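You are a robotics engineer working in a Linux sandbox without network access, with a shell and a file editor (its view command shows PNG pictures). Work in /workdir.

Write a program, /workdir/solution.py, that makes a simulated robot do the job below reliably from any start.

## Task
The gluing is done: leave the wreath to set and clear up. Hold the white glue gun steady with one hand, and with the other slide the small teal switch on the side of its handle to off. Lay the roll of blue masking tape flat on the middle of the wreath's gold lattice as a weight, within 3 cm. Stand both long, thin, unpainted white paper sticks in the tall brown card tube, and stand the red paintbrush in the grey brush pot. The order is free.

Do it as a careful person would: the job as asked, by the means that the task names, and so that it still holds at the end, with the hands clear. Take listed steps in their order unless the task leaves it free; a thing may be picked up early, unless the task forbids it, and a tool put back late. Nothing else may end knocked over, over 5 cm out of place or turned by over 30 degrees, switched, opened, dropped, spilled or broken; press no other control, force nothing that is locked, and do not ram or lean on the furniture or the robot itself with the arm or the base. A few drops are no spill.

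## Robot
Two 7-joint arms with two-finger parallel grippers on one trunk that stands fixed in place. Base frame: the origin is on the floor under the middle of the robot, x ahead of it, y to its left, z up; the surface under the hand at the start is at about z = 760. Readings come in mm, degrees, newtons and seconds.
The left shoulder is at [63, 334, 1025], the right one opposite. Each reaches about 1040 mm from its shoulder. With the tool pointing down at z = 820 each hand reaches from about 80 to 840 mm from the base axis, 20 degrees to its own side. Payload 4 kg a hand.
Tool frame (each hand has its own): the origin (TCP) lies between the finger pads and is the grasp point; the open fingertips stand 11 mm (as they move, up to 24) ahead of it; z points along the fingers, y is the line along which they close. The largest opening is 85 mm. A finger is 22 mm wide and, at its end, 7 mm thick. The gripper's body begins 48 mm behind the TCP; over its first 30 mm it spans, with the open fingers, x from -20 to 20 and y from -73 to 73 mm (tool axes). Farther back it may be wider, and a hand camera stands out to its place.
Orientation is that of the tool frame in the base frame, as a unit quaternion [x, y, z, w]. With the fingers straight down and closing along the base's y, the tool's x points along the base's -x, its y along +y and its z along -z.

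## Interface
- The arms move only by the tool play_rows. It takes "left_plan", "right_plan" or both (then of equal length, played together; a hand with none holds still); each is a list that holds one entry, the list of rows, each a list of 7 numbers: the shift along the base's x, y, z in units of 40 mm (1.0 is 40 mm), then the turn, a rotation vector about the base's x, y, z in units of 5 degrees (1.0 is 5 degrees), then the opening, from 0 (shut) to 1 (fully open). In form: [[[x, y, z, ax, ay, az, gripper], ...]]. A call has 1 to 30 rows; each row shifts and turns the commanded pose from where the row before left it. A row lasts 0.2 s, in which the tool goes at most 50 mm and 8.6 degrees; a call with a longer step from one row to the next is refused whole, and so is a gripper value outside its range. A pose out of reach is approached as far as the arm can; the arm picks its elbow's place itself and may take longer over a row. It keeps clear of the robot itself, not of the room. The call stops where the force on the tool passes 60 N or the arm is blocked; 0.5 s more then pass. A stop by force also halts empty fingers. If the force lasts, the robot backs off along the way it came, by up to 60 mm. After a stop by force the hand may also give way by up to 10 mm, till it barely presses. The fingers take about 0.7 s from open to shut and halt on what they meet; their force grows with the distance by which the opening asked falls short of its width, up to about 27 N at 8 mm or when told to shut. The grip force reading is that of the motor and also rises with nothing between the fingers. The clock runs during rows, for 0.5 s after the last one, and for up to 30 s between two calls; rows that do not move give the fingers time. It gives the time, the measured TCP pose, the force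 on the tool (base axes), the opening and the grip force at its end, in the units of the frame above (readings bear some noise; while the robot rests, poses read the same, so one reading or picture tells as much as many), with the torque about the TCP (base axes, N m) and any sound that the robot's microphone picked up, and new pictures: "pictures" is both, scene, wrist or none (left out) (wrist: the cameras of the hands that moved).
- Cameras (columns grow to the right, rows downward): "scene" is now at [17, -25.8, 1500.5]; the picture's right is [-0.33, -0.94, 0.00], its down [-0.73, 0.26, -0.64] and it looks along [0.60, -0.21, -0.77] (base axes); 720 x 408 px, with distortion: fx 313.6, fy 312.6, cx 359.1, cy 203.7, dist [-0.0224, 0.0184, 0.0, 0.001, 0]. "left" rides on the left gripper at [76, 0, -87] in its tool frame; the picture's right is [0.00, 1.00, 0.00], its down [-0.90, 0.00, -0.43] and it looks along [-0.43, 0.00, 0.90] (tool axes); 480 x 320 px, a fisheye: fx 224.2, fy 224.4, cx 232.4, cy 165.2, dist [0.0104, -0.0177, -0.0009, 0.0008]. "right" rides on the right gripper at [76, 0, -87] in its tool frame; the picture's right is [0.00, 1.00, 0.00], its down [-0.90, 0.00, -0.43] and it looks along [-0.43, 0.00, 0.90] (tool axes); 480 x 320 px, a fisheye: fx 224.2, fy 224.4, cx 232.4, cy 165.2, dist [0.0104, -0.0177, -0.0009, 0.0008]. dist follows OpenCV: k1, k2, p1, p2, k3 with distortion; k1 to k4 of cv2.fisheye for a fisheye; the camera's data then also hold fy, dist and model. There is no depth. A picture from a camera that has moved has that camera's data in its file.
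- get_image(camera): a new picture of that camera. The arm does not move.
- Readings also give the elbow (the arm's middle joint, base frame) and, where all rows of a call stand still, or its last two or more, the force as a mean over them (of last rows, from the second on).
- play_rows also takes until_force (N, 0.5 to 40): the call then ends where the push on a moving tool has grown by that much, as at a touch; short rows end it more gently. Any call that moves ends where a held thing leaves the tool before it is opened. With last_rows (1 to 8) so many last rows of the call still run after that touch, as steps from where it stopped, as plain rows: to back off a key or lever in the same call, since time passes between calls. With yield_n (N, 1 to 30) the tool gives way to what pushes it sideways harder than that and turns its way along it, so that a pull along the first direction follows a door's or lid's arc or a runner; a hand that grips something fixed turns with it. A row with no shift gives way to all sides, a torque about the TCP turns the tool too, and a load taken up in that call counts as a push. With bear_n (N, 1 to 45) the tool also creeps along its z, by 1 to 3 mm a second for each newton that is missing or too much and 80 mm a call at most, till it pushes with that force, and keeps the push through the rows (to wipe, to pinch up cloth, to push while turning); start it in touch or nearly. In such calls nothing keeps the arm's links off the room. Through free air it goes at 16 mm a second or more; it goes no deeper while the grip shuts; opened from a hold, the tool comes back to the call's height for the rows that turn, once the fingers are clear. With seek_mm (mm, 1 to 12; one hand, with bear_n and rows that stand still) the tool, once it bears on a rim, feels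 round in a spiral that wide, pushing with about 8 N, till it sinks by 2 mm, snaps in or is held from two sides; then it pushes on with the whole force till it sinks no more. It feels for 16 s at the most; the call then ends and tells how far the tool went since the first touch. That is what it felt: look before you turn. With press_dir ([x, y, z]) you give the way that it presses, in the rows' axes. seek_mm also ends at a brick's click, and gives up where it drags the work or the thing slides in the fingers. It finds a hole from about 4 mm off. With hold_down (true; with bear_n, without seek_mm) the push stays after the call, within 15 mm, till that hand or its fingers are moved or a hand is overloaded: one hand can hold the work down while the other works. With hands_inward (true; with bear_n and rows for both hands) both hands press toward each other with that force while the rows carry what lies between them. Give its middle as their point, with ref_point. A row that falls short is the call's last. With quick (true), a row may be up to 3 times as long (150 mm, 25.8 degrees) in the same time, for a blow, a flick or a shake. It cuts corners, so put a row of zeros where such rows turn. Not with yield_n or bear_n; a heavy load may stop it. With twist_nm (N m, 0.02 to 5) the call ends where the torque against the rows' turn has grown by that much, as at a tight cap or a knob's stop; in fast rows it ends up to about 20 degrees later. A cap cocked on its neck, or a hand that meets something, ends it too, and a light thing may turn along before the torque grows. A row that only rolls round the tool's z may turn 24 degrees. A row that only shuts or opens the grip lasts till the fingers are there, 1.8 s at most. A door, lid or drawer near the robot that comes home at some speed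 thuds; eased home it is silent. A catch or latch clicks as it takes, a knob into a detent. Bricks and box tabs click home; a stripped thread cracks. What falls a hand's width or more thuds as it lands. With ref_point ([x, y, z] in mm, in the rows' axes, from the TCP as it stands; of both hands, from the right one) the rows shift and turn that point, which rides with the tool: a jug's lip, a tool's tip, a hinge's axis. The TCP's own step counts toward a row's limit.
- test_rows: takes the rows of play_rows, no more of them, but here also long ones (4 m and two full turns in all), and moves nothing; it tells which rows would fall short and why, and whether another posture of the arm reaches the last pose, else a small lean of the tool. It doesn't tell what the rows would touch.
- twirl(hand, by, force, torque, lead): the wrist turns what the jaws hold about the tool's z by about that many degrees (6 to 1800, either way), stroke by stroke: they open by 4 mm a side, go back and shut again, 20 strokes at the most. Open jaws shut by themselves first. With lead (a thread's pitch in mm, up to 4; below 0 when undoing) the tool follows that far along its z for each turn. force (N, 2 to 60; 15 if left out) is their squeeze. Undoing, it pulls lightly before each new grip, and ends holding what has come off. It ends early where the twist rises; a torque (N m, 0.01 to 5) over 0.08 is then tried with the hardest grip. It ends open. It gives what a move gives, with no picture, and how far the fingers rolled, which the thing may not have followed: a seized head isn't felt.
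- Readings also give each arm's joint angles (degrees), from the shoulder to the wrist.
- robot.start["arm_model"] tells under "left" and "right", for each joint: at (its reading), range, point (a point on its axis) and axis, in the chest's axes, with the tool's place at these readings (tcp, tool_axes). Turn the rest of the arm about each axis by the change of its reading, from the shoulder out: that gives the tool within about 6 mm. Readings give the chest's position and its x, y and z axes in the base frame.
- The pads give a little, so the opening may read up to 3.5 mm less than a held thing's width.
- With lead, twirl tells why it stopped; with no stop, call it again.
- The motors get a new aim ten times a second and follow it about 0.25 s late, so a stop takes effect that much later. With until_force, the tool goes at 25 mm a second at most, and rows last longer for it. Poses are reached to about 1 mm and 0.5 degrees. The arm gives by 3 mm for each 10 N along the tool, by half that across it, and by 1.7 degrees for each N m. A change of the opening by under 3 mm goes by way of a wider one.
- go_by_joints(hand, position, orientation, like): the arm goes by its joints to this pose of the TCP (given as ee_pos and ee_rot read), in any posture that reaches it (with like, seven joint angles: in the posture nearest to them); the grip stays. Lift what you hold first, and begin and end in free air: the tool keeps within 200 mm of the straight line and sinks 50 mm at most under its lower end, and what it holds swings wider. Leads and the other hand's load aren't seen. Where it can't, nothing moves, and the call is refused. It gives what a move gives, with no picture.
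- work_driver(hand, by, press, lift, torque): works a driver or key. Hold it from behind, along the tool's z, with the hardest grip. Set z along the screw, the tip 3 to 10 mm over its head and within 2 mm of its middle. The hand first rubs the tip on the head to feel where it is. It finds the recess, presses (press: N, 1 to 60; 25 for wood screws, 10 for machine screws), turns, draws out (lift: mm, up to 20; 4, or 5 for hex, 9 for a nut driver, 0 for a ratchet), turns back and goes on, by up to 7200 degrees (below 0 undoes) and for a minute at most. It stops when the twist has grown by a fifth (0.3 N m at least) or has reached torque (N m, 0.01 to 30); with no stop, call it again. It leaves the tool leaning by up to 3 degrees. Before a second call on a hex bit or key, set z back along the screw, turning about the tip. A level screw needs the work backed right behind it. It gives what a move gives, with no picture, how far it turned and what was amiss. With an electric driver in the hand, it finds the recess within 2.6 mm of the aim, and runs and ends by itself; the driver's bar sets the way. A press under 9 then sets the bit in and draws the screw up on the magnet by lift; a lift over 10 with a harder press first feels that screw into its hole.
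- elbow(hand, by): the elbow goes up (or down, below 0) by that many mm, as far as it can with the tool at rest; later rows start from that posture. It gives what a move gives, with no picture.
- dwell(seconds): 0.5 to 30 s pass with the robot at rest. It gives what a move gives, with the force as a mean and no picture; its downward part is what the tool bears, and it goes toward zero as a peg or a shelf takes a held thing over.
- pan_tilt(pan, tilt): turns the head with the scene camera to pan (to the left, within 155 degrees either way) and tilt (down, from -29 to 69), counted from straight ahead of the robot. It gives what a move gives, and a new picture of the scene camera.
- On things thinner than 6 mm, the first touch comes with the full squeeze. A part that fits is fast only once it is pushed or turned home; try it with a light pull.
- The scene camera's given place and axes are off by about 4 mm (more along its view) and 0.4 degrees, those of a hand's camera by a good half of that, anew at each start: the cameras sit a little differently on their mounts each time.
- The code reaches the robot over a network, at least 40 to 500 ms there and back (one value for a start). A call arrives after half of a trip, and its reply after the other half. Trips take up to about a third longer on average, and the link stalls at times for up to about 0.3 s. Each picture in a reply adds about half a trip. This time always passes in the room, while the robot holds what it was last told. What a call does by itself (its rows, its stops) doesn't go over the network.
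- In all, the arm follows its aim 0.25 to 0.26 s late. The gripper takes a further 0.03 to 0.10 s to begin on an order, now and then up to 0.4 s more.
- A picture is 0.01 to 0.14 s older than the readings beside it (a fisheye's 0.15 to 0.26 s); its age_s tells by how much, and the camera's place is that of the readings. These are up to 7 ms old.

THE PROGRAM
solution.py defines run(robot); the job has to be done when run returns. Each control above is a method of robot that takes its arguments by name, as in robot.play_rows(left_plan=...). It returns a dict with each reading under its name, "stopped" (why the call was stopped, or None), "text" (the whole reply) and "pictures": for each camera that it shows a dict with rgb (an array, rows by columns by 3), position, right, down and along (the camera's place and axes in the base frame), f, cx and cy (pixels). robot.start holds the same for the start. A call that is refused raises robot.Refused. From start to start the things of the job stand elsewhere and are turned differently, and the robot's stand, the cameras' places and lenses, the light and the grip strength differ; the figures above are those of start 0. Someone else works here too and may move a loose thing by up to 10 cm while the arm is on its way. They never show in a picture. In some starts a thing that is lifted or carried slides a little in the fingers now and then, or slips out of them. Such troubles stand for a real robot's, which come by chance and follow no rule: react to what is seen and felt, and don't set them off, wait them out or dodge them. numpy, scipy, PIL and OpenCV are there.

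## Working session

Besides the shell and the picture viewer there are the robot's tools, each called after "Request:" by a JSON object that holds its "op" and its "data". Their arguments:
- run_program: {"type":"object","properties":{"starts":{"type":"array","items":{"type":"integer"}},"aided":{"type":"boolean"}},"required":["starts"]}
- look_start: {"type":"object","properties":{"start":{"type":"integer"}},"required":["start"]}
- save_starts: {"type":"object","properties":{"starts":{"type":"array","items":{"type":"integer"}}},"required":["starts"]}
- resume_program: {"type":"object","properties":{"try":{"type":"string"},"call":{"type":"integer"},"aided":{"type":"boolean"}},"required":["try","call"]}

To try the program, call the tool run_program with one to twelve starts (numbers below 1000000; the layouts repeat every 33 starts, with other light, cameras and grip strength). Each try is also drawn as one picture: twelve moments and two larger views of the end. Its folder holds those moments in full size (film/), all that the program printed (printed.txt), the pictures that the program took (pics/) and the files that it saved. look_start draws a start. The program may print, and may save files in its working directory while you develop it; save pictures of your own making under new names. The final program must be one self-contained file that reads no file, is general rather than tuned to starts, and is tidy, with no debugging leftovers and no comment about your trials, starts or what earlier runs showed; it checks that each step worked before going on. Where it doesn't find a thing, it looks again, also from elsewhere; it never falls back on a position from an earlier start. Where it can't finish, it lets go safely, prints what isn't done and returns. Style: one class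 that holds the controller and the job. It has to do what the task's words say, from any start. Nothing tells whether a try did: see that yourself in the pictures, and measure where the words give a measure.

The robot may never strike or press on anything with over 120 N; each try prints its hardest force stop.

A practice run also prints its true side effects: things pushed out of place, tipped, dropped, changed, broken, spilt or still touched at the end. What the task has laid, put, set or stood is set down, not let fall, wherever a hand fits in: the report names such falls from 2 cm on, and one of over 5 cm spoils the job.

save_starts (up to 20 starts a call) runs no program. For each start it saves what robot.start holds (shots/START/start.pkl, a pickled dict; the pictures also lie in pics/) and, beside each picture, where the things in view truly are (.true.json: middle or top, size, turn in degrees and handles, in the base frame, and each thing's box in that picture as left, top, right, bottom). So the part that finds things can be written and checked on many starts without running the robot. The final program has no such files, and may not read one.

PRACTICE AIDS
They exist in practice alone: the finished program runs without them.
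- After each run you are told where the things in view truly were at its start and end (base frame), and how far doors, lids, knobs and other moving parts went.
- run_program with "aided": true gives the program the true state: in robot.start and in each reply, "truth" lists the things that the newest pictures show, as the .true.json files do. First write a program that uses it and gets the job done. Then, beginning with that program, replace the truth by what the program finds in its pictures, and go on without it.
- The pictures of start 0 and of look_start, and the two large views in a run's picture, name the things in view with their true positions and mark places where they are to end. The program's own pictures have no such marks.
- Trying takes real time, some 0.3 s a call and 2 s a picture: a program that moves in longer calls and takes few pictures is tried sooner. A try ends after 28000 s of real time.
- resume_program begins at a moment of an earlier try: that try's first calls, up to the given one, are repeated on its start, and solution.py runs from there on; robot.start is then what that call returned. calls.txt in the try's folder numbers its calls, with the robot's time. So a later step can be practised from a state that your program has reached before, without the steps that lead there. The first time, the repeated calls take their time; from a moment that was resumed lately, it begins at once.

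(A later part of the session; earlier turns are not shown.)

```bash
cd /workdir; ls; wc -l src/*; cat src/a_head.py src/b_geom.py src/bb_shapes.py
```

```text
__pycache__
aided.py
base.py
cam0.py
chk.py
data.py
dev.py
dev_v1.py
ed.py
ev1.py
ev10.py
ev11.py
ev12.py
ev13.py
ev14.py
ev15.py
ev16.py
ev16b.py
ev17.py
ev18.py
ev18.sh
ev2.py
ev3.py
ev4.py
ev5.py
ev6.py
ev7.py
ev8.py
ev9.py
exp1.py
exp2.py
exp3.py
kin0.py
ksim.py
ksim2.py
m1.py
m2.py
m3.py
m4.py
m5.py
m6.py
mk.sh
mont.py
o1.txt
o2.txt
pics
plan_all.py
plan_gun.py
plan_rest.py
pots.py
recs.py
runs
shots
show.py
solution.py
src
src_v1
src_v2
src_v3
start0
t1.py
t2.py
t3.py
t4.py
t5.py
t6.py
t7.py
t8.py
t_draw.py
t_rods.py
tr.py
v
vis.py
   65 src/a_head.py
  119 src/b_geom.py
   82 src/bb_shapes.py
  174 src/c_vision.py
  199 src/cc_find.py
  268 src/d_ctrl.py
  462 src/e_job.py
 1369 total
"""Clear up after gluing a wreath: switch the glue gun off, weight the lattice with the tape,
stand the red brush in its pot and the two paper sticks in the card tube.

Lengths are in mm and angles in degrees, in the robot's base frame. A pose is a pair of a position
and a matrix whose columns are the tool's axes.
"""
import functools
import itertools

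import cv2
import numpy as np
from scipy import ndimage
from scipy.sparse import csgraph
from scipy.spatial import distance
from scipy.spatial.transform import Rotation

HANDS = ("left", "right")
UP = np.array([0.0, 0.0, 1.0])
LEVEL = np.eye(3)[:2]
TABLE = 760.0

# The arms and hands.
UPPER_ARM, FOREARM, WRIST_TO_TCP = 421.0, 314.4, 309.5
FULL_OPENING, EMPTY = 85.0, 1.5         # fingers that are closer than EMPTY hold nothing
FINGERTIP = 24.0                      # how far the shut fingertips stand ahead of the TCP
FINGER_WIDTH = 22.0
HAND_CAMERA = np.array([76.0, 0.0, -87.0])
LINK_BALLS = [(1, 3, 7, 54.0), (3, 5, 6, 52.0), (5, 6, 3, 48.0)]    # joint, joint, balls, radius
HAND_BALLS = np.array([                                             # x, y, z, radius in the tool frame
    [0, 0, -108, 44], [0, 20, -66, 24], [0, -20, -66, 24], [78, 0, -92, 24], [-46, 0, -92, 31],
    [55, 25, -155, 30], [55, -25, -155, 30]], float)
NO_BALLS = np.empty((0, 4))
JOINT_MARGIN = 6.0

LEG_LIMITS = np.array([35, 30, 45, 35, 60, 45, 100.0])               # the most a joint turns in one leg
TRAVEL_GAP = 35.0
SIDE_LIMIT, FRONT_LIMIT, CEILING = 950.0, 1050.0, 1620.0
JARS = np.array([770.0, 440.0, TABLE + 190])           # the corner of the room that jars and bottles take up
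HEAD = np.array([0.0, 0.0, 1500.0])
TRUNK_BALLS = np.array([[0, 0, z, 60] for z in range(760, 1440, 50)] + [[*HEAD, 140]], float)

# The things of the job.
SWITCH_TOP = TABLE + 34.5
SWITCH_TRAVEL = 7.0
HANDLE_GRIP = np.array([-71.0, 16.0, TABLE + 23])     # from the switch, in the gun's frame
HANDLE_BEARING = -13.0                                # up the handle, in the gun's frame
TRIGGER = np.array([[15, -25], [-15, -13], [-38, -18], [-38, -30], [-10, -32], [8, -45], [15, -45]], float)
TRIGGER_TOP, TRIGGER_DEPTH = TABLE + 24, 12.0
CONE, LAMP = np.array([32.0, -119.0, TABLE + 22]), np.array([38.0, -20.0, TABLE + 39])
NOZZLE = np.array([[32.0, -98.0, TABLE + 19], [31.0, -122.0, TABLE + 19]])
TAPE_OUTER, TAPE_INNER, TAPE_HEIGHT = 56.0, 38.0, 25.0
LATTICE_TOP, WREATH_RADIUS = TABLE + 28, 158.5
HOLDER_RADIUS = 40.0
HOLDER_HEIGHT = {"tube": 220.0, "pot": 98.0}
ROD_DEPTH = 20.5                                      # how far ahead of the TCP a held rod lies
# held: from the foot to the grip; foot, lean: how far behind the holder's middle it is set, and how steeply;
# clear: the least score of a sure match from close by
RODS = {
    "brush": {"count": 1, "length": 225.0, "radius": 4.5, "held": 150.0, "holder": "pot",
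              "foot": 18.0, "lean": 21.0, "clear": 0.9, "layer": "red", "contrast": 0.9},
    "stick": {"count": 2, "length": 408.0, "radius": 3.0, "held": 325.0, "holder": "tube",
              "foot": 14.0, "lean": 7.5, "clear": 0.35, "layer": "light", "contrast": 0.06},
}
TINTS = {"tan": (0.16, -0.33), "blue": (-0.25, 0.36), "teal": (-0.26, 0.02), "red": (0.42, -0.02)}   # log r/g, log b/g
REACH = ((150.0, 1100.0), (-820.0, 820.0))

# ---------------------------------------------------------------- geometry

def unit(vector):
    return vector / np.linalg.norm(vector, axis=-1, keepdims=True)


def heading(angle):
    """The level unit vector at this angle from the base's x."""
    return np.array([np.cos(np.radians(angle)), np.sin(np.radians(angle)), 0.0])


def bearing(vector):
    return np.degrees(np.arctan2(vector[1], vector[0]))


def turn(axis, angle):
    return Rotation.from_rotvec(np.radians(angle) * np.asarray(axis, float)).as_matrix()


def at_height(point, z):
    return np.array([point[0], point[1], z], float)


def tool_axes(camera_side, lean=0.0):
    """Fingers down, the hand camera toward camera_side; then the fingers lean toward that side."""
    x = heading(camera_side)
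    y = np.cross(-UP, x)
    return turn(y, lean) @ np.column_stack([x, y, -UP])


def shifted(pose, shift):
    return pose[0] + shift, pose[1]


def finger_balls(opening):
    """Balls over both fingers and their links, which draw back as they open."""
    share = opening / FULL_OPENING
    tip, half = FINGERTIP - 13 * share ** 3, opening / 2
    joint, knuckle = np.array([half + 20, tip - 51]), np.array([51 + 7 * share, -63 - 24 * share])
    outline = [(half + 2, tip - 11, 13), (half + 7, tip - 32, 15), (*joint, 16), (*(joint + knuckle) / 2, 16),
               (*knuckle, 16)]
    return np.array([[0, side * y, z, radius] for side in (1, -1) for y, z, radius in outline])


def hand_balls(opening):
    return np.vstack([HAND_BALLS, finger_balls(opening)])


def rod_balls(start, end, radius):
    count = int(np.linalg.norm(end - start) / radius) + 2
    return np.column_stack([np.linspace(start, end, count), np.full(count, radius)])


def cross_matrix(v):
    return np.array([[0, -v[2], v[1]], [v[2], 0, -v[0]], [-v[1], v[0], 0]])


def forward(arm, joints):
    """For rows of joint angles: each joint's point and axis, the TCP and the tool's axes."""
    joints = np.atleast_2d(joints)
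    spin = np.tile(np.eye(3), (len(joints), 1, 1))
    shift = np.tile(arm["chest"], (len(joints), 1))
    points, axes = [], []
    for point, axis, angle in zip(arm["point"], unit(arm["axis"]), np.radians(joints - arm["at"]).T):
        points.append(spin @ point + shift)
        axes.append(spin @ axis)
        k = cross_matrix(axis)
        spin = spin @ (np.eye(3) + np.sin(angle)[:, None, None] * k + (1 - np.cos(angle))[:, None, None] * (k @ k))
        shift = points[-1] - spin @ point
    return np.stack(points, 1), np.stack(axes, 1), spin @ arm["tcp"] + shift, spin @ arm["tool_axes"].T


def converge(arm, joints, position, axes, rounds=6):
    """Take rows of joint angles to their poses by the least motion; also tells which got there."""
    for done in range(rounds + 1):
        points, hinges, tcp, tool = forward(arm, joints)
        twist = Rotation.from_matrix(axes @ tool.transpose(0, 2, 1)).as_rotvec()
        error = np.hstack([(position - tcp) / 300, twist])
        if done == rounds:
            return joints, np.linalg.norm(error, axis=1) < 0.003
        jacobian = np.concatenate([np.cross(hinges, tcp[:, None] - points) / 300, hinges], 2)
        normal = jacobian.transpose(0, 2, 1) @ jacobian + 1e-3 * np.eye(6)
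        step = np.degrees(jacobian @ np.linalg.solve(normal, error[..., None]))[..., 0]
        joints = joints + step / np.maximum(1, np.abs(step).max(1, keepdims=True) / 20)


def postures(arm, pose):
    """Rough joint angles for a pose, for elbows all the way from inward over up to outward."""
    points, hinges, _, straight_tool = (part[0] for part in forward(arm, np.zeros(7)))
    sense = np.sign(hinges.sum(1))
    span = pose[0] - WRIST_TO_TCP * pose[1][:, 2] - points[1]
    length = np.linalg.norm(span)
    if not 250 < length < UPPER_ARM + FOREARM - 4:
        return np.empty((0, 7))
    along = (UPPER_ARM ** 2 - FOREARM ** 2 + length ** 2) / (2 * length)
    side = unit(np.cross(span, UP))
    swivel = np.radians(np.arange(-82.0, 83.0, 15.0))[:, None]
    out = np.cos(swivel) * unit(np.cross(side, span)) + np.sin(swivel) * side
    elbow = along * unit(span) + np.sqrt(UPPER_ARM ** 2 - along ** 2) * out
    upper, fore = unit(elbow), unit(span - elbow)
    hinge = unit(np.cross(upper, fore))
    upper_frame, fore_frame = (np.stack([np.cross(hinge, link), hinge, link], 2) for link in (upper, fore))
    wrist = fore_frame.transpose(0, 2, 1) @ pose[1] @ straight_tool.T
    joints = np.column_stack([Rotation.from_matrix(upper_frame).as_euler("ZYZ", degrees=True),
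                              np.degrees(np.arccos((upper * fore).sum(1))),
                              Rotation.from_matrix(wrist).as_euler("ZYZ", degrees=True)])
    flipped = joints * [1, 1, 1, 1, 1, -1, 1] + [0, 0, 0, 0, 180, 0, 180]
    return (np.vstack([joints, flipped]) * sense + 180) % 360 - 180


def arm_balls(arm, joints, carried):
    """Balls that cover the arm's links, then those carried in the tool frame: centres and radii."""
    points, _, tcp, tool = forward(arm, joints)
    centres = [np.linspace(points[:, a], points[:, b], count + 1, axis=1)[:, 1:] for a, b, count, _ in LINK_BALLS]
    centres.append(tcp[:, None] + carried[:, :3] @ tool.transpose(0, 2, 1))
    radii = [np.full(count, radius) for _, _, count, radius in LINK_BALLS] + [carried[:, 3]]
    return np.concatenate(centres, 1), np.concatenate(radii)



def on_gun(gun, spot):
    """A spot given in the gun's frame: from the switch toward the barrel, away from the nozzle, and its z."""
    return at_height(gun["switch"], 0) + turn(UP, gun["angle"]) @ spot


def handle_path(gun, flip, lean, roll):
    """The way to a grip on the end of the gun's handle, leaning and rolled away from the other hand."""
    up_handle = gun["angle"] + HANDLE_BEARING
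    axes = turn(heading(up_handle), -roll) @ tool_axes(up_handle + 180 * flip, -lean if flip else lean)
    tips_below = np.abs(axes[2]) @ [FINGER_WIDTH / 2, 26, FINGERTIP - 1]
    grip = at_height(on_gun(gun, HANDLE_GRIP), TABLE + 3 + tips_below)
    return [(grip - back * axes[:, 2], axes) for back in (110, 50, 0)]


def switch_path(gun, skew, lean):
    """The way of the shut fingertips' lower edge to just above the handle, and on over the switch."""
    axes = tool_axes(gun["angle"] + 90 - skew, lean)
    return [(on_gun(gun, [0, along, SWITCH_TOP + 6]) - axes @ [-FINGER_WIDTH / 2, 0, FINGERTIP + back], axes)
            for along, back in ((-10, 65), (-10, 0), (8, 0))]


def tape_pinch(centre, facing, lean, side):
    """The pose that pinches the wall of the roll lying on centre, on its left (side 1) or right (-1)."""
    axes = tool_axes(facing, lean)
    wall = (TAPE_OUTER + TAPE_INNER) / 2 - 2
    lowest_edge = centre + 5 * UP + side * wall * heading(facing + 90) + (lean - 38) / 2.5 * heading(facing)
    return lowest_edge - axes @ [-FINGER_WIDTH / 2, 0, FINGERTIP], axes


def way_down(pose, height):
    return [shifted(pose, share * height * UP) for share in (1, 0.5, 0)]


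def pick_path(rod, held):
    """The way down to a lying rod (foot, top), this far from its foot, with the hand camera toward its top."""
    along = unit(rod[1] - rod[0])
    return way_down((at_height(rod[0] + held * along, TABLE + FINGERTIP), tool_axes(bearing(along))), 120)


def stand_path(kind, centre, facing, swing, others):
    """The way of a held rod into its holder, ending with the hand drawn back.

    swing is the angle by which it has turned in the fingers.
    The rod goes in upright, beside any that is there already, and is then leaned away from the hand.
    """
    spec, depth = RODS[kind], HOLDER_HEIGHT[RODS[kind]["holder"]]
    if others:
        aside = heading(others[0] + 90)
        entry = centre + 12 * aside * (-1 if aside @ heading(facing) > 0 else 1)
        foot, last_lean = entry, spec["lean"] / 2
    else:
        entry, foot, last_lean = centre, centre - spec["foot"] * heading(facing), spec["lean"]
    path = []
    for spot, rise, lean in ((entry, depth + 45, 0), (entry, depth - 35, 0), (entry, 45, 0),
                             (foot, 30, last_lean), (foot, 0, last_lean)):
        along_rod = tool_axes(facing, 90 - lean)[:, 0]
        axes = tool_axes(facing, 90 - lean + swing)
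        path.append((spot + rise * UP + spec["held"] * along_rod - ROD_DEPTH * axes[:, 2], axes))
    return path + way_out(kind, path[-1])


def way_out(kind, pose):
    """The way of the empty hand from a holder: back, then up over whatever stands in it."""
    back = shifted(pose, 25 * UP - 70 * heading(bearing(pose[1][:, 2])))
    over = resting_rod(kind, TABLE * UP, 0)[1][2] + 60
    return [back, shifted(back, max(0, over - back[0][2]) * UP)]


def resting_rod(kind, centre, facing):
    """Both ends of the part of a rod that stands out of its holder, leaning toward facing."""
    spec = RODS[kind]
    foot = centre - (spec["foot"] + 6) * heading(facing)
    rim = centre + (HOLDER_RADIUS - 6) * heading(facing) + HOLDER_HEIGHT[spec["holder"]] * UP
    return rim, foot + spec["length"] * unit(rim - foot)


def held_rod(kind, held, swing=0.0):
    """Balls round a rod that is held this far from its foot, in the tool frame."""
    along = turn([0, 1, 0], -swing)[:, 0]
    return rod_balls(*(ROD_DEPTH * UP + end * along for end in (-held, RODS[kind]["length"] - held)), 12)
```

```bash
cd /workdir; cat src/c_vision.py src/cc_find.py
```

```text
# ---------------------------------------------------------------- reading pictures

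def project(picture, points):
    """The pixels at which a picture shows these points."""
    offsets = points - np.asarray(picture["position"])
    x, y, z = (offsets @ np.asarray(picture[axis]) for axis in ("right", "down", "along"))
    k = picture["dist"]
    if picture["model"] == "fisheye":
        radius = np.hypot(x, y) + 1e-9
        angle = np.minimum(np.arctan2(radius, z), 1.5)
        scale = angle * np.polyval([*k[::-1], 1], angle ** 2) / radius
        u, v = x * scale, y * scale
    else:
        x, y = (np.clip(part / np.maximum(z, 1), -1.6, 1.6) for part in (x, y))
        square = x * x + y * y
        scale = np.polyval([k[4], k[1], k[0], 1], square)
        u = x * scale + 2 * k[2] * x * y + k[3] * (square + 2 * x * x)
        v = y * scale + 2 * k[3] * x * y + k[2] * (square + 2 * y * y)
    return picture["f"] * u + picture["cx"], picture["fy"] * v + picture["cy"]


def read_colours(picture):
    """Adds layers to a picture: its lightness and colourfulness (logarithms) and its tints (0 to 1)."""
    logs = np.log(picture["rgb"].astype(np.float32) + 10)
    light = logs.mean(2)
    chroma = logs[..., [0, 2]] - logs[..., [1]]
    chroma -= np.median(chroma[(light >= np.percentile(light, 40)) & (light <= np.percentile(light, 80))], 0)
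    colour = np.linalg.norm(chroma, axis=2)
    layers = {"light": light, "colour": colour}
    for name, (red, blue) in TINTS.items():
        along, across = chroma @ [red, blue], np.abs(chroma @ [blue, -red])
        layers[name] = np.clip((along - 1.3 * across) / (red ** 2 + blue ** 2), 0, 1)
    return {**picture, **layers}


def sample(picture, layer, points):
    """A layer's values at these points; NaN where they are out of view."""
    columns, rows = project(picture, points)
    return ndimage.map_coordinates(picture[layer], [rows, columns], order=1, cval=np.nan)


def best_fit(score, *spans, rounds=3):
    """Search a grid over these spans, then ever finer ones round its best point. Gives that and its score."""
    for _ in range(rounds + 1):
        grid = np.stack(np.meshgrid(*spans, indexing="ij"), -1).reshape(-1, len(spans))
        scores = np.concatenate([score(part) for part in np.array_split(grid, len(grid) // 2000 + 1)])
        best = grid[np.argmax(scores)]
        spans = [value + (span[1] - span[0]) * np.linspace(-1, 1, 7) for value, span in zip(best, spans)]
    return best, scores.max()


def search_spans(near, reach, step):
    """Spans of x and y round a place, or over the whole table where there is none."""
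    if near is None:
        return [np.arange(low, high, step) for low, high in REACH]
    return [value + np.arange(-reach, reach + 1, step) for value in near[:2]]


def edge_score(picture, layer, points, normals, margins, contrast):
    """For rows of points on an edge, how well a layer falls off across it by this contrast."""
    falls = [sample(picture, layer, points - margin * normals) - sample(picture, layer, points + margin * normals)
             for margin in margins]
    return np.nan_to_num(np.clip(np.array(falls) / contrast, -0.5, 1)).mean((0, 2))


def line_score(picture, layer, points, across, contrast):
    """For rows of points on a line, how well a layer stands out there from the like ground to both sides."""
    middle, *sides = (sample(picture, layer, points + step * across) for step in (0, -1, 1))
    ridge = np.abs(middle - np.mean(sides, 0)) - np.abs(np.subtract(*sides)) / 2
    return np.nan_to_num(np.clip(ridge / contrast, -0.3, 1)).mean(1)


def line_end(picture, start, along, across, length):
    """How far a fine line that passes through start runs on from there, up to this length."""
    ahead, aside = np.arange(length + 1.0), np.arange(-20.0, 20.1, 0.5)
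    light = np.nan_to_num(sample(picture, "light", start + ahead[:, None, None] * along + aside[:, None] * across))
    fine = ndimage.uniform_filter1d(np.abs(ndimage.gaussian_filter(light, (2.5, 2), order=(0, 2))), 11) + 1e-5
    line = fine[:, np.argmax(fine[:30].mean(0) * (np.abs(aside) < 5))]
    between = np.sqrt(np.percentile(fine, 35) * np.percentile(line[:30], 30))      # the ground's and the line's
    return ahead[np.argmax(np.cumsum(np.clip(np.log(line / between), -0.8, 0.3)))]


def circle(centres, radius, count=24):
    """Points on a level circle round each centre, and their outward normals."""
    normals = np.array([heading(angle) for angle in np.arange(count) * 360 / count])
    return centres[:, None] + radius * normals, normals


def outline(picture, centres, radius, height):
    """Points on the outline of a cylinder that stands on each centre, and their outward normals."""
    offsets = (centres - picture["position"])[:, None] * [1, 1, 0]
    walls = int(height / 28)
    angles = np.radians([*np.arange(7.5, 360, 15), *[90] * walls, *[270] * walls])[:, None]
    normals = np.cos(angles) * unit(offsets) + np.sin(angles) * np.cross(UP, unit(offsets))
    rises = height * ((offsets * normals).sum(2) > -radius)        # where the wall shows, the outline is its foot
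    rises[:, 24:] = np.tile((np.arange(walls) + 0.5) / max(walls, 1) * height, 2)
    return centres[:, None] + radius * normals + rises[..., None] * UP, normals


def on_level(places, z):
    return np.column_stack([places[:, :2], np.full(len(places), z)])


def peaks(values, apart, least):
    """The indices of the local maxima above least, the highest first."""
    found = np.argwhere((values == ndimage.maximum_filter(values, apart)) & (values > least))
    return found[np.argsort(-values[tuple(found.T)])]


def mean_along(values, first, last):
    """For each row, the mean of the rows that lie from first to last beyond it."""
    total = np.cumsum(values, 0)
    low, high = (np.clip(np.arange(len(values)) + round(end), 0, len(values) - 1) for end in (first, last))
    return (total[high] - total[low]) / (round(last) - round(first))


def weigh_along(parts, step):
    """The weighted sum of such means, for parts given as (values, first mm, last mm, weight)."""
    return sum(weight * mean_along(values, first / step, last / step) for values, first, last, weight in parts)


def beside(values, gap):
    return np.roll(values, round(gap), 1), np.roll(values, -round(gap), 1)


def thin(values, gap):
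    """By how much each value stands out from those to its left and right."""
    return values - sum(beside(values, gap)) / 2


def brush_look(step, red, tan):
    """How well a brush fits that ends at each place: a red handle, a bare ferrule, brown bristles."""
    red, tan = thin(red, 14 / step), thin(tan, 14 / step)
    parts = [(red, -195, -56, 0.8), (red, -86, -56, 0.3), (np.abs(red), -52, 10, -0.8), (tan, -30, -3, 0.5)]
    return weigh_along(parts, step)


def stick_look(step, light, colour):
    """How well a stick fits that ends at each place: a fine colourless line with the same ground on both sides."""
    across = np.ones((1, int(7 / step) * 2 + 1), np.uint8)
    fine = cv2.morphologyEx(light, cv2.MORPH_CLOSE, across) - cv2.morphologyEx(light, cv2.MORPH_OPEN, across)
    fine = np.clip(cv2.GaussianBlur(fine, (0, 0), 2 / step) / 0.06, 0, 1) * np.clip(2 - colour / 0.1, 0, 1)
    line = thin(fine, 14 / step)
    more = np.maximum(line, 0)
    parts = [(line, -408, 0, 0.8), (line, -40, 0, 0.2), (more, 4, 50, -0.35), (more, -458, -412, -0.35)]
    border = mean_along(np.clip(np.subtract(*beside(light, 9 / step)), -0.12, 0.12), -408 / step, 0)
    return weigh_along(parts, step) - 4 * np.abs(border)


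def rod_matches(picture, kind, origin, size, step, angles, reach=np.inf, bounds=None):
    """Match a lying rod in a square round origin, within bounds of x and y, its top end within reach of origin.

    Gives (score, ends) for the best matches, the best first; the ends are its foot and its top.
    """
    look, names = (brush_look, ("red", "tan")) if kind == "brush" else (stick_look, ("light", "colour"))
    count = int(size / step)
    offsets = np.moveaxis(np.mgrid[-count:count + 1, -count:count + 1] * step, 0, -1)
    points = origin + offsets @ LEVEL
    inside = bounds is None or np.all((points[..., :2] > bounds[:, 0]) & (points[..., :2] < bounds[:, 1]), axis=2)
    views = [np.nan_to_num(sample(picture, name, points)).astype(np.float32) * inside for name in names]
    too_far = 0.2 * (np.linalg.norm(offsets, axis=2) / reach) ** 4
    matches = []
    for angle in angles:
        spin = cv2.getRotationMatrix2D((count, count), -float(angle), 1)
        score = look(step, *(cv2.warpAffine(view, spin, view.shape) for view in views)) - too_far
        along, across = heading(angle), heading(angle + 90)
        for _ in range(3):
            row, column = np.unravel_index(np.argmax(score), score.shape)
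            top = origin + offsets[row, column] @ [along, across]
            matches.append((score[row, column], np.array([top - RODS[kind]["length"] * along, top])))
            score[:, max(0, column - round(12 / step)):column + round(12 / step)] = -np.inf
    return sorted(matches, key=lambda match: -match[0])


# ---------------------------------------------------------------- finding things
# Each finder gives None where it isn't sure. near is where the thing was seen last.

def find_holder(picture, holder, near=None):
    """The middle of the foot of the brown tube or of the grey pot, which has a mesh wall, a dark floor and a rim."""
    def score(places):
        centres, height = on_level(places, TABLE), HOLDER_HEIGHT[holder]
        points, normals = outline(picture, centres, HOLDER_RADIUS, height)
        if holder == "tube":
            return edge_score(picture, "tan", points, normals, (3, 7), 0.8)
        rim, outward = circle(centres + height * UP, HOLDER_RADIUS - 2, 32)
        colour = np.nan_to_num(sample(picture, "colour", points - 12 * normals), nan=1)
        return (0.5 * edge_score(picture, "light", points + normals, normals, (3,), -0.1)
                + 0.2 * edge_score(picture, "light", *circle(centres, HOLDER_RADIUS + 3), (6, 14), -0.2)
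                + 0.3 * line_score(picture, "light", rim, 5 * outward, 0.06) - 0.4 * np.median(colour, axis=1))

    place, quality = best_fit(score, *search_spans(near, 120, 5))
    DBG.append(quality)
    return at_height(place, TABLE) if quality > (0.5 if holder == "tube" else 0.61) else None


def find_wreath(picture, near=None):
    """The middle of the lattice's top, from both edges of the card ring."""
    def score(places):
        centres = on_level(places, LATTICE_TOP)
        outer, inner = (edge_score(picture, "tan", *circle(centres, radius, 40), (3, 7, 12), contrast)
                        for radius, contrast in ((WREATH_RADIUS, 0.8), (WREATH_RADIUS - 26, -0.8)))
        return outer + inner / 2

    place, quality = best_fit(score, *search_spans(near, 120, 10))
    DBG.append(quality)
    return at_height(place, LATTICE_TOP) if quality > 0.33 else None


def tape_score(picture, centres):
    outer = edge_score(picture, "blue", *outline(picture, centres, TAPE_OUTER, TAPE_HEIGHT), (1, 3, 6), 0.7)
    inner = edge_score(picture, "blue", *circle(centres + TAPE_HEIGHT * UP, TAPE_INNER + 3), (1, 3, 6), -0.7)
    return (outer + inner) / 2


def find_tape(picture, wreath):
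    """The middle of the roll's underside, on the table or on the wreath."""
    def resting(places):
        beyond = np.linalg.norm(places - wreath[:2], axis=1) - WREATH_RADIUS
        return np.column_stack([places, np.interp(beyond, [0, 1.5 * TAPE_OUTER], [LATTICE_TOP, TABLE])])

    place, quality = best_fit(lambda places: tape_score(picture, resting(places)), *search_spans(None, 0, 5))
    DBG.append(quality)
    return resting(place[None])[0] if quality > 0.33 else None


def follow_tape(picture, near):
    """The same from close by, where the roll's size in the picture tells how high it lies."""
    def centres(fits):      # from where the line of sight meets the level of near, and the height
        sights = on_level(fits, near[2] + TAPE_HEIGHT) - picture["position"]
        return picture["position"] + sights * (1 + (fits[:, 2:] - near[2]) / sights[:, 2:]) - TAPE_HEIGHT * UP

    fit, quality = best_fit(lambda fits: tape_score(picture, centres(fits)), *search_spans(near, 120, 5),
                            TABLE + np.arange(0.0, 43.0, 7))
    DBG.append(quality)
    x, y, z = centres(fit[None])[0]
    return np.array([x, y, z if z > TABLE + 9 else TABLE]) if quality > 0.4 else None


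def find_gun(picture):
    """The glue gun's frame, from its teal parts: the trigger, the cone of the nozzle and the switch."""
    sides = np.roll(TRIGGER, -1, 0) - TRIGGER
    edge = on_level(np.vstack([TRIGGER + share * sides for share in (0.15, 0.38, 0.62, 0.85)]), TRIGGER_TOP)
    outward = np.tile(np.cross(unit(on_level(sides, 0)), UP), (4, 1))
    middle = at_height(TRIGGER.mean(0), 0)
    parts = [(edge, outward, 0.5), (*circle(CONE[None], 8, 8), 0.35), (*circle((SWITCH_TOP - 2) * UP[None], 4, 8), 0.15)]

    def score(frames):
        spins, total = Rotation.from_euler("z", -frames[:, 2:], degrees=True).as_matrix(), 0
        for points, normals, weight in parts:
            spots, normals = on_level(frames, 0)[:, None] + (points - middle) @ spins, normals @ spins
            if points is edge:      # where the trigger's side shows, its outline is the lower edge
                spots[..., 2] -= TRIGGER_DEPTH * (((picture["position"] - spots) * normals).sum(2) > 0)
            total += weight * edge_score(picture, "teal", spots, normals, (2, 5), 0.9)
        return total

    places = np.stack(np.meshgrid(*search_spans(None, 0, 3.0), indexing="ij"), -1)
    teal = np.nan_to_num(sample(picture, "teal", on_level(places.reshape(-1, 2), TRIGGER_TOP))).reshape(places.shape[:2])
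    fits = [best_fit(score, *search_spans(places[tuple(peak)], 12, 4), np.arange(-180.0, 180.0, 6))
            for peak in peaks(ndimage.gaussian_filter(teal, 4), 15, 0.15)[:4]]
    frame, quality = max(fits, key=lambda fit: fit[1], default=(None, 0))
    DBG.append(quality)
    if quality < 0.35:
        return None
    return {"switch": at_height(frame[:2] - (turn(UP, frame[2]) @ middle)[:2], SWITCH_TOP), "angle": frame[2]}


def shows_trigger(picture, gun):
    """Whether the teal trigger is where this frame of the gun puts it."""
    spots = np.linspace(on_gun(gun, [0, -26, TRIGGER_TOP]), on_gun(gun, [-30, -23, TRIGGER_TOP]), 8)
    DBG.append(np.nan_to_num(sample(picture, "teal", spots)).mean())
    return np.nan_to_num(sample(picture, "teal", spots)).mean() > 0.6


def find_dot(picture, layer, near, radius, contrast):
    """The middle of a dot that stands out by this contrast, level with near and close to it."""
    def score(places):
        return edge_score(picture, layer, *circle(on_level(places, near[2]), radius, 12), (1, 2, 3), contrast)

    place, quality = best_fit(score, *search_spans(near, 13, 1.0), rounds=1)
    DBG.append(quality)
    return at_height(place, near[2]) if quality > 0.62 else None


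def find_table(picture):
    """The bounds of x and y of the table top within the arms' reach; beyond an edge the picture is darker."""
    def edge(outward, first, last, along):
        places = np.arange(first, last, 2.0)
        points = places[:, None, None] * outward + along[:, None] * np.abs(np.cross(UP, outward)) + TABLE * UP
        light = sample(picture, "light", points)
        found = peaks(np.percentile(np.nan_to_num(light[:-4] - light[4:]), 30, axis=1), 9, 0.1)
        return places[found.min() + 1] if len(found) else last

    (near, far), (right, left) = REACH
    near = -edge(heading(180), -450, -near, np.arange(-450.0, 451.0, 10))
    along = near + np.arange(20.0, 500.0, 10)
    return np.array([[near, far], [-edge(heading(-90), 500, -right, along), edge(heading(90), 500, left, along)]])


def find_rods(picture, kind, table, mouth=None):
    """The ends (foot, top) of such rods that lie on the table, the surest first.

    mouth is the middle of the holder's mouth if rods stand in it; what seems to lie there is left out.
    """
    origin = at_height(table.mean(1), TABLE + RODS[kind]["radius"])
    angles = np.arange(0, 180, 1.25) if kind == "stick" else np.arange(0, 360, 3.0)
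    rods, least = [], 0.55
    for score, ends in rod_matches(picture, kind, origin, 870, 3.0, angles, bounds=table):
        if score < least:
            break
        spots = np.linspace(*ends, 40)
        if mouth is not None:
            sights = unit(np.linspace(*(ends + [[-150], [150]] * unit(ends[1] - ends[0])), 140) - picture["position"])
            if np.linalg.norm(np.cross(sights, mouth - picture["position"]), axis=1).min() < HOLDER_RADIUS:
                continue
        if all(np.mean(distance.cdist(spots, np.linspace(*rod, 80)).min(1) < 15) < 0.35 for rod in rods):
            DBG.append(score)
            rods.append(ends)
            least = max(least, score - 0.22)
    return rods or None


def follow_rod(picture, kind, near):
    """The ends of a lying rod, seen from close above its top end. The brush may prove to lie the other way round."""
    picture = {**picture, "colour": 0.4 * picture["colour"]}       # from so close, a stick shows coloured print
    matches = [rod_matches(picture, kind, top, 270, 1.0, bearing(top - foot) + np.arange(-20, 21.0), reach=110)[0]
               for foot, top in ([near, near[::-1]] if kind == "brush" else [near])]
    score, ends = max(matches, key=lambda match: match[0])
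    if kind == "stick":
        along = unit(ends[1] - ends[0])
        ends = ends + (line_end(picture, ends[1] - 120 * along, along, np.cross(UP, along), 180) - 120) * along
    DBG.append(score)
    return ends if score > RODS[kind]["clear"] else None


def held_top(picture, pose):
    """How far a held rod stands out of the fingers toward the hand camera, whose view ends at 105 mm."""
    return 25 + line_end(picture, pose[0] + pose[1] @ [25, 0, ROD_DEPTH], *pose[1].T[:2], 80)


def held_swing(picture, kind, pose):
    """By how much a held rod has turned in the fingers, seen from the side."""
    spec = RODS[kind]
    along = np.arange(20 - spec["held"], spec["length"] - spec["held"] - 10, 3.0)
    along = along[(along < -25) | ((along > 25) & (kind == "stick"))]

    def score(lines):
        depth, swing = ROD_DEPTH + lines[:, :1], np.radians(lines[:, 1:])
        points = np.stack([along * np.cos(swing), depth + along * np.sin(swing)], -1) @ pose[1].T[[0, 2]] + pose[0]
        return line_score(picture, spec["layer"], points, 2.5 * spec["radius"] * pose[1][:, 2], spec["contrast"])

    line, quality = best_fit(score, np.arange(-18.0, 18.1, 1.5), np.arange(-40.0, 40.1, 0.4), rounds=1)
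    DBG.append(quality)
    return line[1] if quality > (0.2 if kind == "brush" else 0.5) else None


def find_standing(picture, kind, near):
    """The direction in which each rod leans in its holder, seen from above, where it covers a part of the wall."""
    holder = RODS[kind]["holder"]
    centre = find_holder(picture, holder, near)
    if centre is None:
        return None
    mouth = centre[None] + HOLDER_HEIGHT[holder] * UP
    wall = np.nan_to_num([sample(picture, "colour", circle(mouth, radius, 360)[0][0]) for radius in (29, 31, 33)])
    wall, bare = wall.mean(0), ndimage.median_filter(wall.mean(0), 91, mode="wrap")
    change = (wall - bare) / 0.8 if kind == "brush" else 1 - wall / (bare + 1e-3)
    angles = np.argmin(change) + np.arange(-360, 0)
    covered = angles[change[angles] > max(0.22, change.max() / 2)]
    count = min(RODS[kind]["count"], np.searchsorted([6, 20], len(covered)))       # a rod covers about 13 degrees
    DBG.extend([change.max(), len(covered)])
    return [np.median(part) for part in np.array_split(covered, count)] if count else []
DBG=[]
```

```bash
cd /workdir; cat src/d_ctrl.py
```

```text
class WreathJob:
    """The controller of both arms and the head, and the job that they do."""

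    def __init__(self, robot):
        self.robot = robot
        self.state = dict(robot.start)
        chest = np.array(self.state["chest position"], float)
        self.arms = {hand: {"chest": chest, **{key: np.array(value, float) for key, value in model.items()}}
                     for hand, model in self.state["arm_model"].items()}
        self.opening = {hand: FULL_OPENING for hand in HANDS}
        self.load = {hand: NO_BALLS for hand in HANDS}             # balls round what a hand holds
        self.taken_at = {}                                         # hand: the pose in which it took its load
        self.failed_grips = []                                     # places where the fingers met something else
        self.resting = set()                                       # the hands that are out of the way
        self.random = np.random.default_rng(0)
        self.floor = TABLE + 220                                   # until the table has been looked at
        self.overview = self.table = None                          # the newest picture of the table, its bounds
        self.nozzle = NO_BALLS                                     # balls round the hot end of the gun
        self.holders = {}                                          # tube, pot: where it stands
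        self.tape_is_laid = False
        self.leaning = {kind: [] for kind in RODS}                 # for each rod seen in its holder, its facing
        self.unchecked = set()                                     # kinds of rod let go since, which may lean any way

    # ------------------------------------------------------------ controller

    def call(self, control, **arguments):
        reply = getattr(self.robot, control)(**arguments)
        self.state.update(reply)
        return reply

    def pose(self, hand):
        return (np.array(self.state[hand + "_ee_pos"], float),
                Rotation.from_quat(self.state[hand + "_ee_rot"]).as_matrix())

    def joints(self, hand):
        return np.array(self.state[hand + "_joint angles"], float)

    def width(self, hand):
        return self.state[hand + "_gripper_width"]

    def play(self, hand, shift=(0, 0, 0), spin=(0, 0, 0), speed=150.0, rows=1, **options):
        """Shift and turn the tool evenly, at this speed in mm/s. Tells why it stopped, or None."""
        shift, spin = np.asarray(shift, float), np.asarray(spin, float)
        rows = max(rows, int(np.ceil(max(np.linalg.norm(shift) / (0.2 * speed), np.linalg.norm(spin) / 5))))
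        row = [*map(float, shift / rows / 40), *map(float, spin / rows / 5), self.opening[hand] / FULL_OPENING]
        for first in range(0, rows, 30):
            reply = self.call("play_rows", **{hand + "_plan": [[row] * min(30, rows - first)]}, **options)
            if reply["stopped"]:
                return reply["stopped"]
        return None

    def move(self, hand, pose, **options):
        """Go straight to a pose. Tells why the tool stopped, or None."""
        position, axes = self.pose(hand)
        spin = Rotation.from_matrix(pose[1] @ axes.T).as_rotvec(degrees=True)
        return self.play(hand, pose[0] - position, spin, **options)

    def grip(self, hand, opening):
        """Set the fingers and give them time; tells the width that they came to."""
        self.opening[hand] = opening
        self.play(hand, rows=3)
        return self.width(hand)

    def photo(self, camera):
        if camera != "scene":
            self.call("dwell", seconds=0.5)
        return read_colours(self.call("get_image", camera=camera)["pictures"][camera])

    def head_photo(self, target):
        offset = target - HEAD
        tilt = np.degrees(np.arctan2(-offset[2], np.hypot(*offset[:2])))
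        self.call("pan_tilt", pan=float(bearing(offset)), tilt=float(np.clip(tilt, -25, 68)))
        return self.photo("scene")

    # ------------------------------------------------------------ planning

    def carried(self, hand):
        return np.vstack([hand_balls(self.opening[hand]), self.load[hand]])

    def gaps(self, hand, centres, radii, ignore=None, other_joints=None):
        """How far these balls are from the tall things, the nozzle, the trunk and the other arm."""
        other = HANDS[hand == "left"]
        other_joints = self.joints(other) if other_joints is None else other_joints
        other_centres, other_radii = arm_balls(self.arms[other], other_joints, self.carried(other))
        rods = [rod_balls(*resting_rod(kind, self.holders[RODS[kind]["holder"]], facing), 20)
                for kind, facings in self.leaning.items()
                for facing in (range(0, 360, 30) if kind in self.unchecked else facings)]
        fixed = np.vstack([TRUNK_BALLS, self.nozzle, np.column_stack([other_centres[0], other_radii]), *rods])
        points = centres.reshape(-1, 3)
        nearest = (distance.cdist(points, fixed[:, :3]) - fixed[:, 3]).min(1)
        for holder, centre in self.holders.items():
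            if holder != ignore:
                aside = np.linalg.norm(points[:, :2] - centre[:2], axis=1) - HOLDER_RADIUS
                above = points[:, 2] - centre[2] - HOLDER_HEIGHT[holder]
                nearest = np.minimum(nearest, np.hypot(np.maximum(aside, 0), np.maximum(above, 0)) - 3)
        return nearest.reshape(len(centres), -1) - radii

    def link_clearance(self, hand, joints):
        return self.gaps(hand, *arm_balls(self.arms[hand], joints, NO_BALLS)).min(1)

    def clearance(self, hand, joints, carried=None, floor=None, **scene):
        """For rows of joint angles, the least gap of the arm and what it carries to anything else."""
        carried = self.carried(hand) if carried is None else carried
        centres, radii = arm_balls(self.arms[hand], joints, carried)
        x, y, z = np.moveaxis(centres, -1, 0)
        bounds = [z - (self.floor if floor is None else floor), CEILING - z, SIDE_LIMIT - np.abs(y), FRONT_LIMIT - x,
                  ((centres - JARS) * [-1, -1, 1]).max(2)]
        outer = np.minimum(self.gaps(hand, centres, radii, **scene), np.min(bounds, 0) - radii).min(1)
        own, tool = slice(0, LINK_BALLS[0][2] + 2), slice(-len(carried), None)
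        apart = np.linalg.norm(centres[:, own, None] - centres[:, None, tool], axis=3)
        return np.minimum(outer, (apart - radii[own, None] - radii[tool]).min((1, 2)))

    def joint_room(self, hand, joints):
        low, high = self.arms[hand]["range"].T
        return np.minimum(joints - low, high - joints).min(1)

    def elbow_is_high(self, hand, joints):
        """Whether the elbow is as high as the arm wants it: it won't take postures with a lower one."""
        heights = forward(self.arms[hand], joints)[0][..., 2]
        return heights[:, 3] > np.minimum(heights[:, 5] - 20, 1335)

    def hidden_share(self, hand, joints, spots):
        """For rows of joint angles, the share of these spots that the arm hides from the head camera."""
        centres, radii = arm_balls(self.arms[hand], joints, HAND_BALLS)
        rays, offsets = spots - HEAD, centres - HEAD
        along = np.clip(offsets @ rays.T / (rays ** 2).sum(1), 0, 1)
        misses = np.linalg.norm(offsets[:, :, None] - along[..., None] * rays, axis=3)
        return (misses < radii[:, None] + 25).any(1).mean(1)

    def best_posture(self, hand, paths, penalties=None, start=None, watch=None, **scene):
        """Choose among tool paths (lists of poses, as many in each) and the postures to begin them in.

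        Gives the cost, the path's index and the first and last joint angles, or None. The spots in watch
        should stay in the head camera's view at the first pose.
        """
        arm = self.arms[hand]
        seeds = [postures(arm, path[0]) for path in paths]
        owner = np.repeat(np.arange(len(paths)), [len(seed) for seed in seeds])
        joints = first = np.vstack(seeds)
        room, gap = np.full((2, len(joints)), np.inf)
        for stage in range(len(paths[0])):
            if not len(joints):
                return None
            position, axes = (np.array([path[stage][part] for path in paths])[owner] for part in (0, 1))
            joints, reached = converge(arm, joints, position, axes)
            first = first if stage else joints
            room = np.minimum(room, self.joint_room(hand, joints))
            gap = np.minimum(gap, self.clearance(hand, joints, **scene))
            keep = reached & (room > JOINT_MARGIN) & (gap > 0) & self.elbow_is_high(hand, first)
            joints, first, owner, room, gap = joints[keep], first[keep], owner[keep], room[keep], gap[keep]
        if not len(joints):
            return None
        travel = np.linalg.norm(first - (self.joints(hand) if start is None else start), axis=1)
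        cost = travel / 130 + np.abs(joints - first).max(1) / 60
        cost += 3 * np.exp(-(room - JOINT_MARGIN) / 10) + 4 * np.exp(-gap / 20) + 6 * np.exp(-gap / 6)
        cost += 2 * np.exp(-np.abs(first[:, 5]) / 12) + 1.5 * (first[:, 5] < 0)     # a straight or flipped wrist
        cost += 2 * np.exp(-(self.link_clearance(hand, first) - 30) / 35)
        if penalties is not None:
            cost += np.asarray(penalties)[owner]
        if watch is not None:
            cost += 12 * self.hidden_share(hand, first, watch)
        best = np.argmin(cost)
        return cost[best], owner[best], first[best], joints[best]

    def inset(self, hand, joints):
        """For rows of joint angles, how far the middle of the hand's load is inside the table's edges."""
        if not len(self.load[hand]):
            return np.full(len(joints), np.inf)
        _, _, tcp, tool = forward(self.arms[hand], joints)
        middle = (tcp + tool @ self.load[hand][:, :3].mean(0))[:, :2]
        return np.minimum(middle - self.table[:, 0], self.table[:, 1] - middle).min(1)

    def route(self, hand, goal):
        """Joint angles to pass on a clear way to the goal: the shortest through a net of random postures.

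        A load is carried over the table wherever that can be done.
        """
        ends = np.array([self.joints(hand), goal])
        low, high = self.arms[hand]["range"].T
        measures = [(measure, measure(hand, ends)) for measure in (self.clearance, self.inset)]

        def free(joints):       # less is asked near an end that is itself tight
            relief = 0.7 * distance.cdist(joints, ends, "chebyshev") - 4
            return np.all([measure(hand, joints) >= np.minimum(least, (at_ends + relief).min(1))
                           for (measure, at_ends), least in zip(measures, (TRAVEL_GAP, edge_gap))], 0)

        @functools.cache
        def clear(a, b):
            return free(np.linspace(net[a], net[b], int(np.abs(net[b] - net[a]).max() / 3) + 2)).all()

        for spread, edge_gap in ((14, 140), (25, 120), (25, 80), (40, 40), (25, -np.inf), (55, -np.inf)):
            vias = ends[0] + self.random.uniform(-0.1, 1.1, (600, 1)) * (goal - ends[0])
            vias = np.clip(vias + self.random.normal(0, spread, vias.shape), low + JOINT_MARGIN, high - JOINT_MARGIN)
            usable = free(vias) & (self.clearance(hand, vias) > TRAVEL_GAP + 5) & self.elbow_is_high(hand, vias)
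            net = np.vstack([ends, vias[usable][:120]])
            lengths = distance.cdist(net, net) ** 1.4
            lengths[0, 1] = lengths[1, 0] = 1
            clear.cache_clear()
            for _ in range(300):
                onward = csgraph.dijkstra(lengths, indices=1, return_predecessors=True)[1]
                way = [0]
                while onward[way[-1]] >= 0:
                    way.append(onward[way[-1]])
                if way[-1] != 1:
                    break
                blocked = [(a, b) for a, b in zip(way, way[1:]) if not clear(a, b)]
                if not blocked:
                    corners = [0]
                    while corners[-1] != 1:
                        corners.append(next(b for b in reversed(way) if clear(corners[-1], b)))
                    return list(net[corners[1:]])
                for a, b in blocked:
                    lengths[a, b] = lengths[b, a] = np.inf
        raise RuntimeError(f"no clear way for the {hand} arm")

    def travel(self, hand, goal):
        """Take the arm through free air to these joint angles, in short legs."""
        self.resting.discard(hand)
        corners = self.route(hand, goal)
        for _ in range(40):
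            way = corners[0] - self.joints(hand)
            legs = int(np.max(np.abs(way) / LEG_LIMITS)) + 1
            joints = self.joints(hand) + way / legs
            _, _, tcp, tool = forward(self.arms[hand], [joints, joints - 0.6 * way / legs])
            try:
                reply = self.call("go_by_joints", hand=hand, position=tcp[0].tolist(), like=joints.tolist(),
                                  orientation=Rotation.from_matrix(tool[0]).as_quat().tolist())
            except self.robot.Refused:                             # go a part of the leg in a straight line
                self.glide(hand, (tcp[1], tool[1]))
                corners = self.route(hand, goal)
                continue
            if reply["stopped"]:
                raise RuntimeError(f"the {hand} arm was stopped: {reply['stopped']}")
            if legs == 1:
                corners.pop(0)
            if not corners:
                return
            if np.abs(self.joints(hand) - joints).max() > 12:
                corners = self.route(hand, goal)
        raise RuntimeError(f"the {hand} arm doesn't get where it should")

    def reach(self, hand, paths, penalties=None, **scene):
        """Travel to the beginning of the best of these tool paths, and tell which that is."""
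        choice = self.best_posture(hand, paths, penalties, **scene)
        if choice is None:
            raise RuntimeError(f"the {hand} arm has no posture for its next step")
        self.travel(hand, choice[2])
        return choice[1]

    def rest(self):
        """Hold the hands high and to their sides, out of the head camera's view of the table."""
        for hand, side in sorted(zip(HANDS, (1, -1)), key=lambda entry: entry[0] == "left"):
            if hand not in self.resting:
                self.reach(hand, [[(np.array([420.0, side * 620.0, 1270.0]), tool_axes(camera_side, lean))]
                                  for camera_side in range(0, 360, 45) for lean in (-20, 0, 20)])
                self.resting.add(hand)

    def touch(self, hand, shift, force=2.0, speed=15.0):
        """Go on by this shift until something is felt; tells whether it was."""
        return self.play(hand, shift, speed=speed, until_force=force) is not None

    def glide(self, hand, pose, **options):
        """Go straight to a pose, where nothing should be in the way."""
        stopped = self.move(hand, pose, **options)
        if stopped:
            raise RuntimeError(f"the {hand} hand was stopped: {stopped}")
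```

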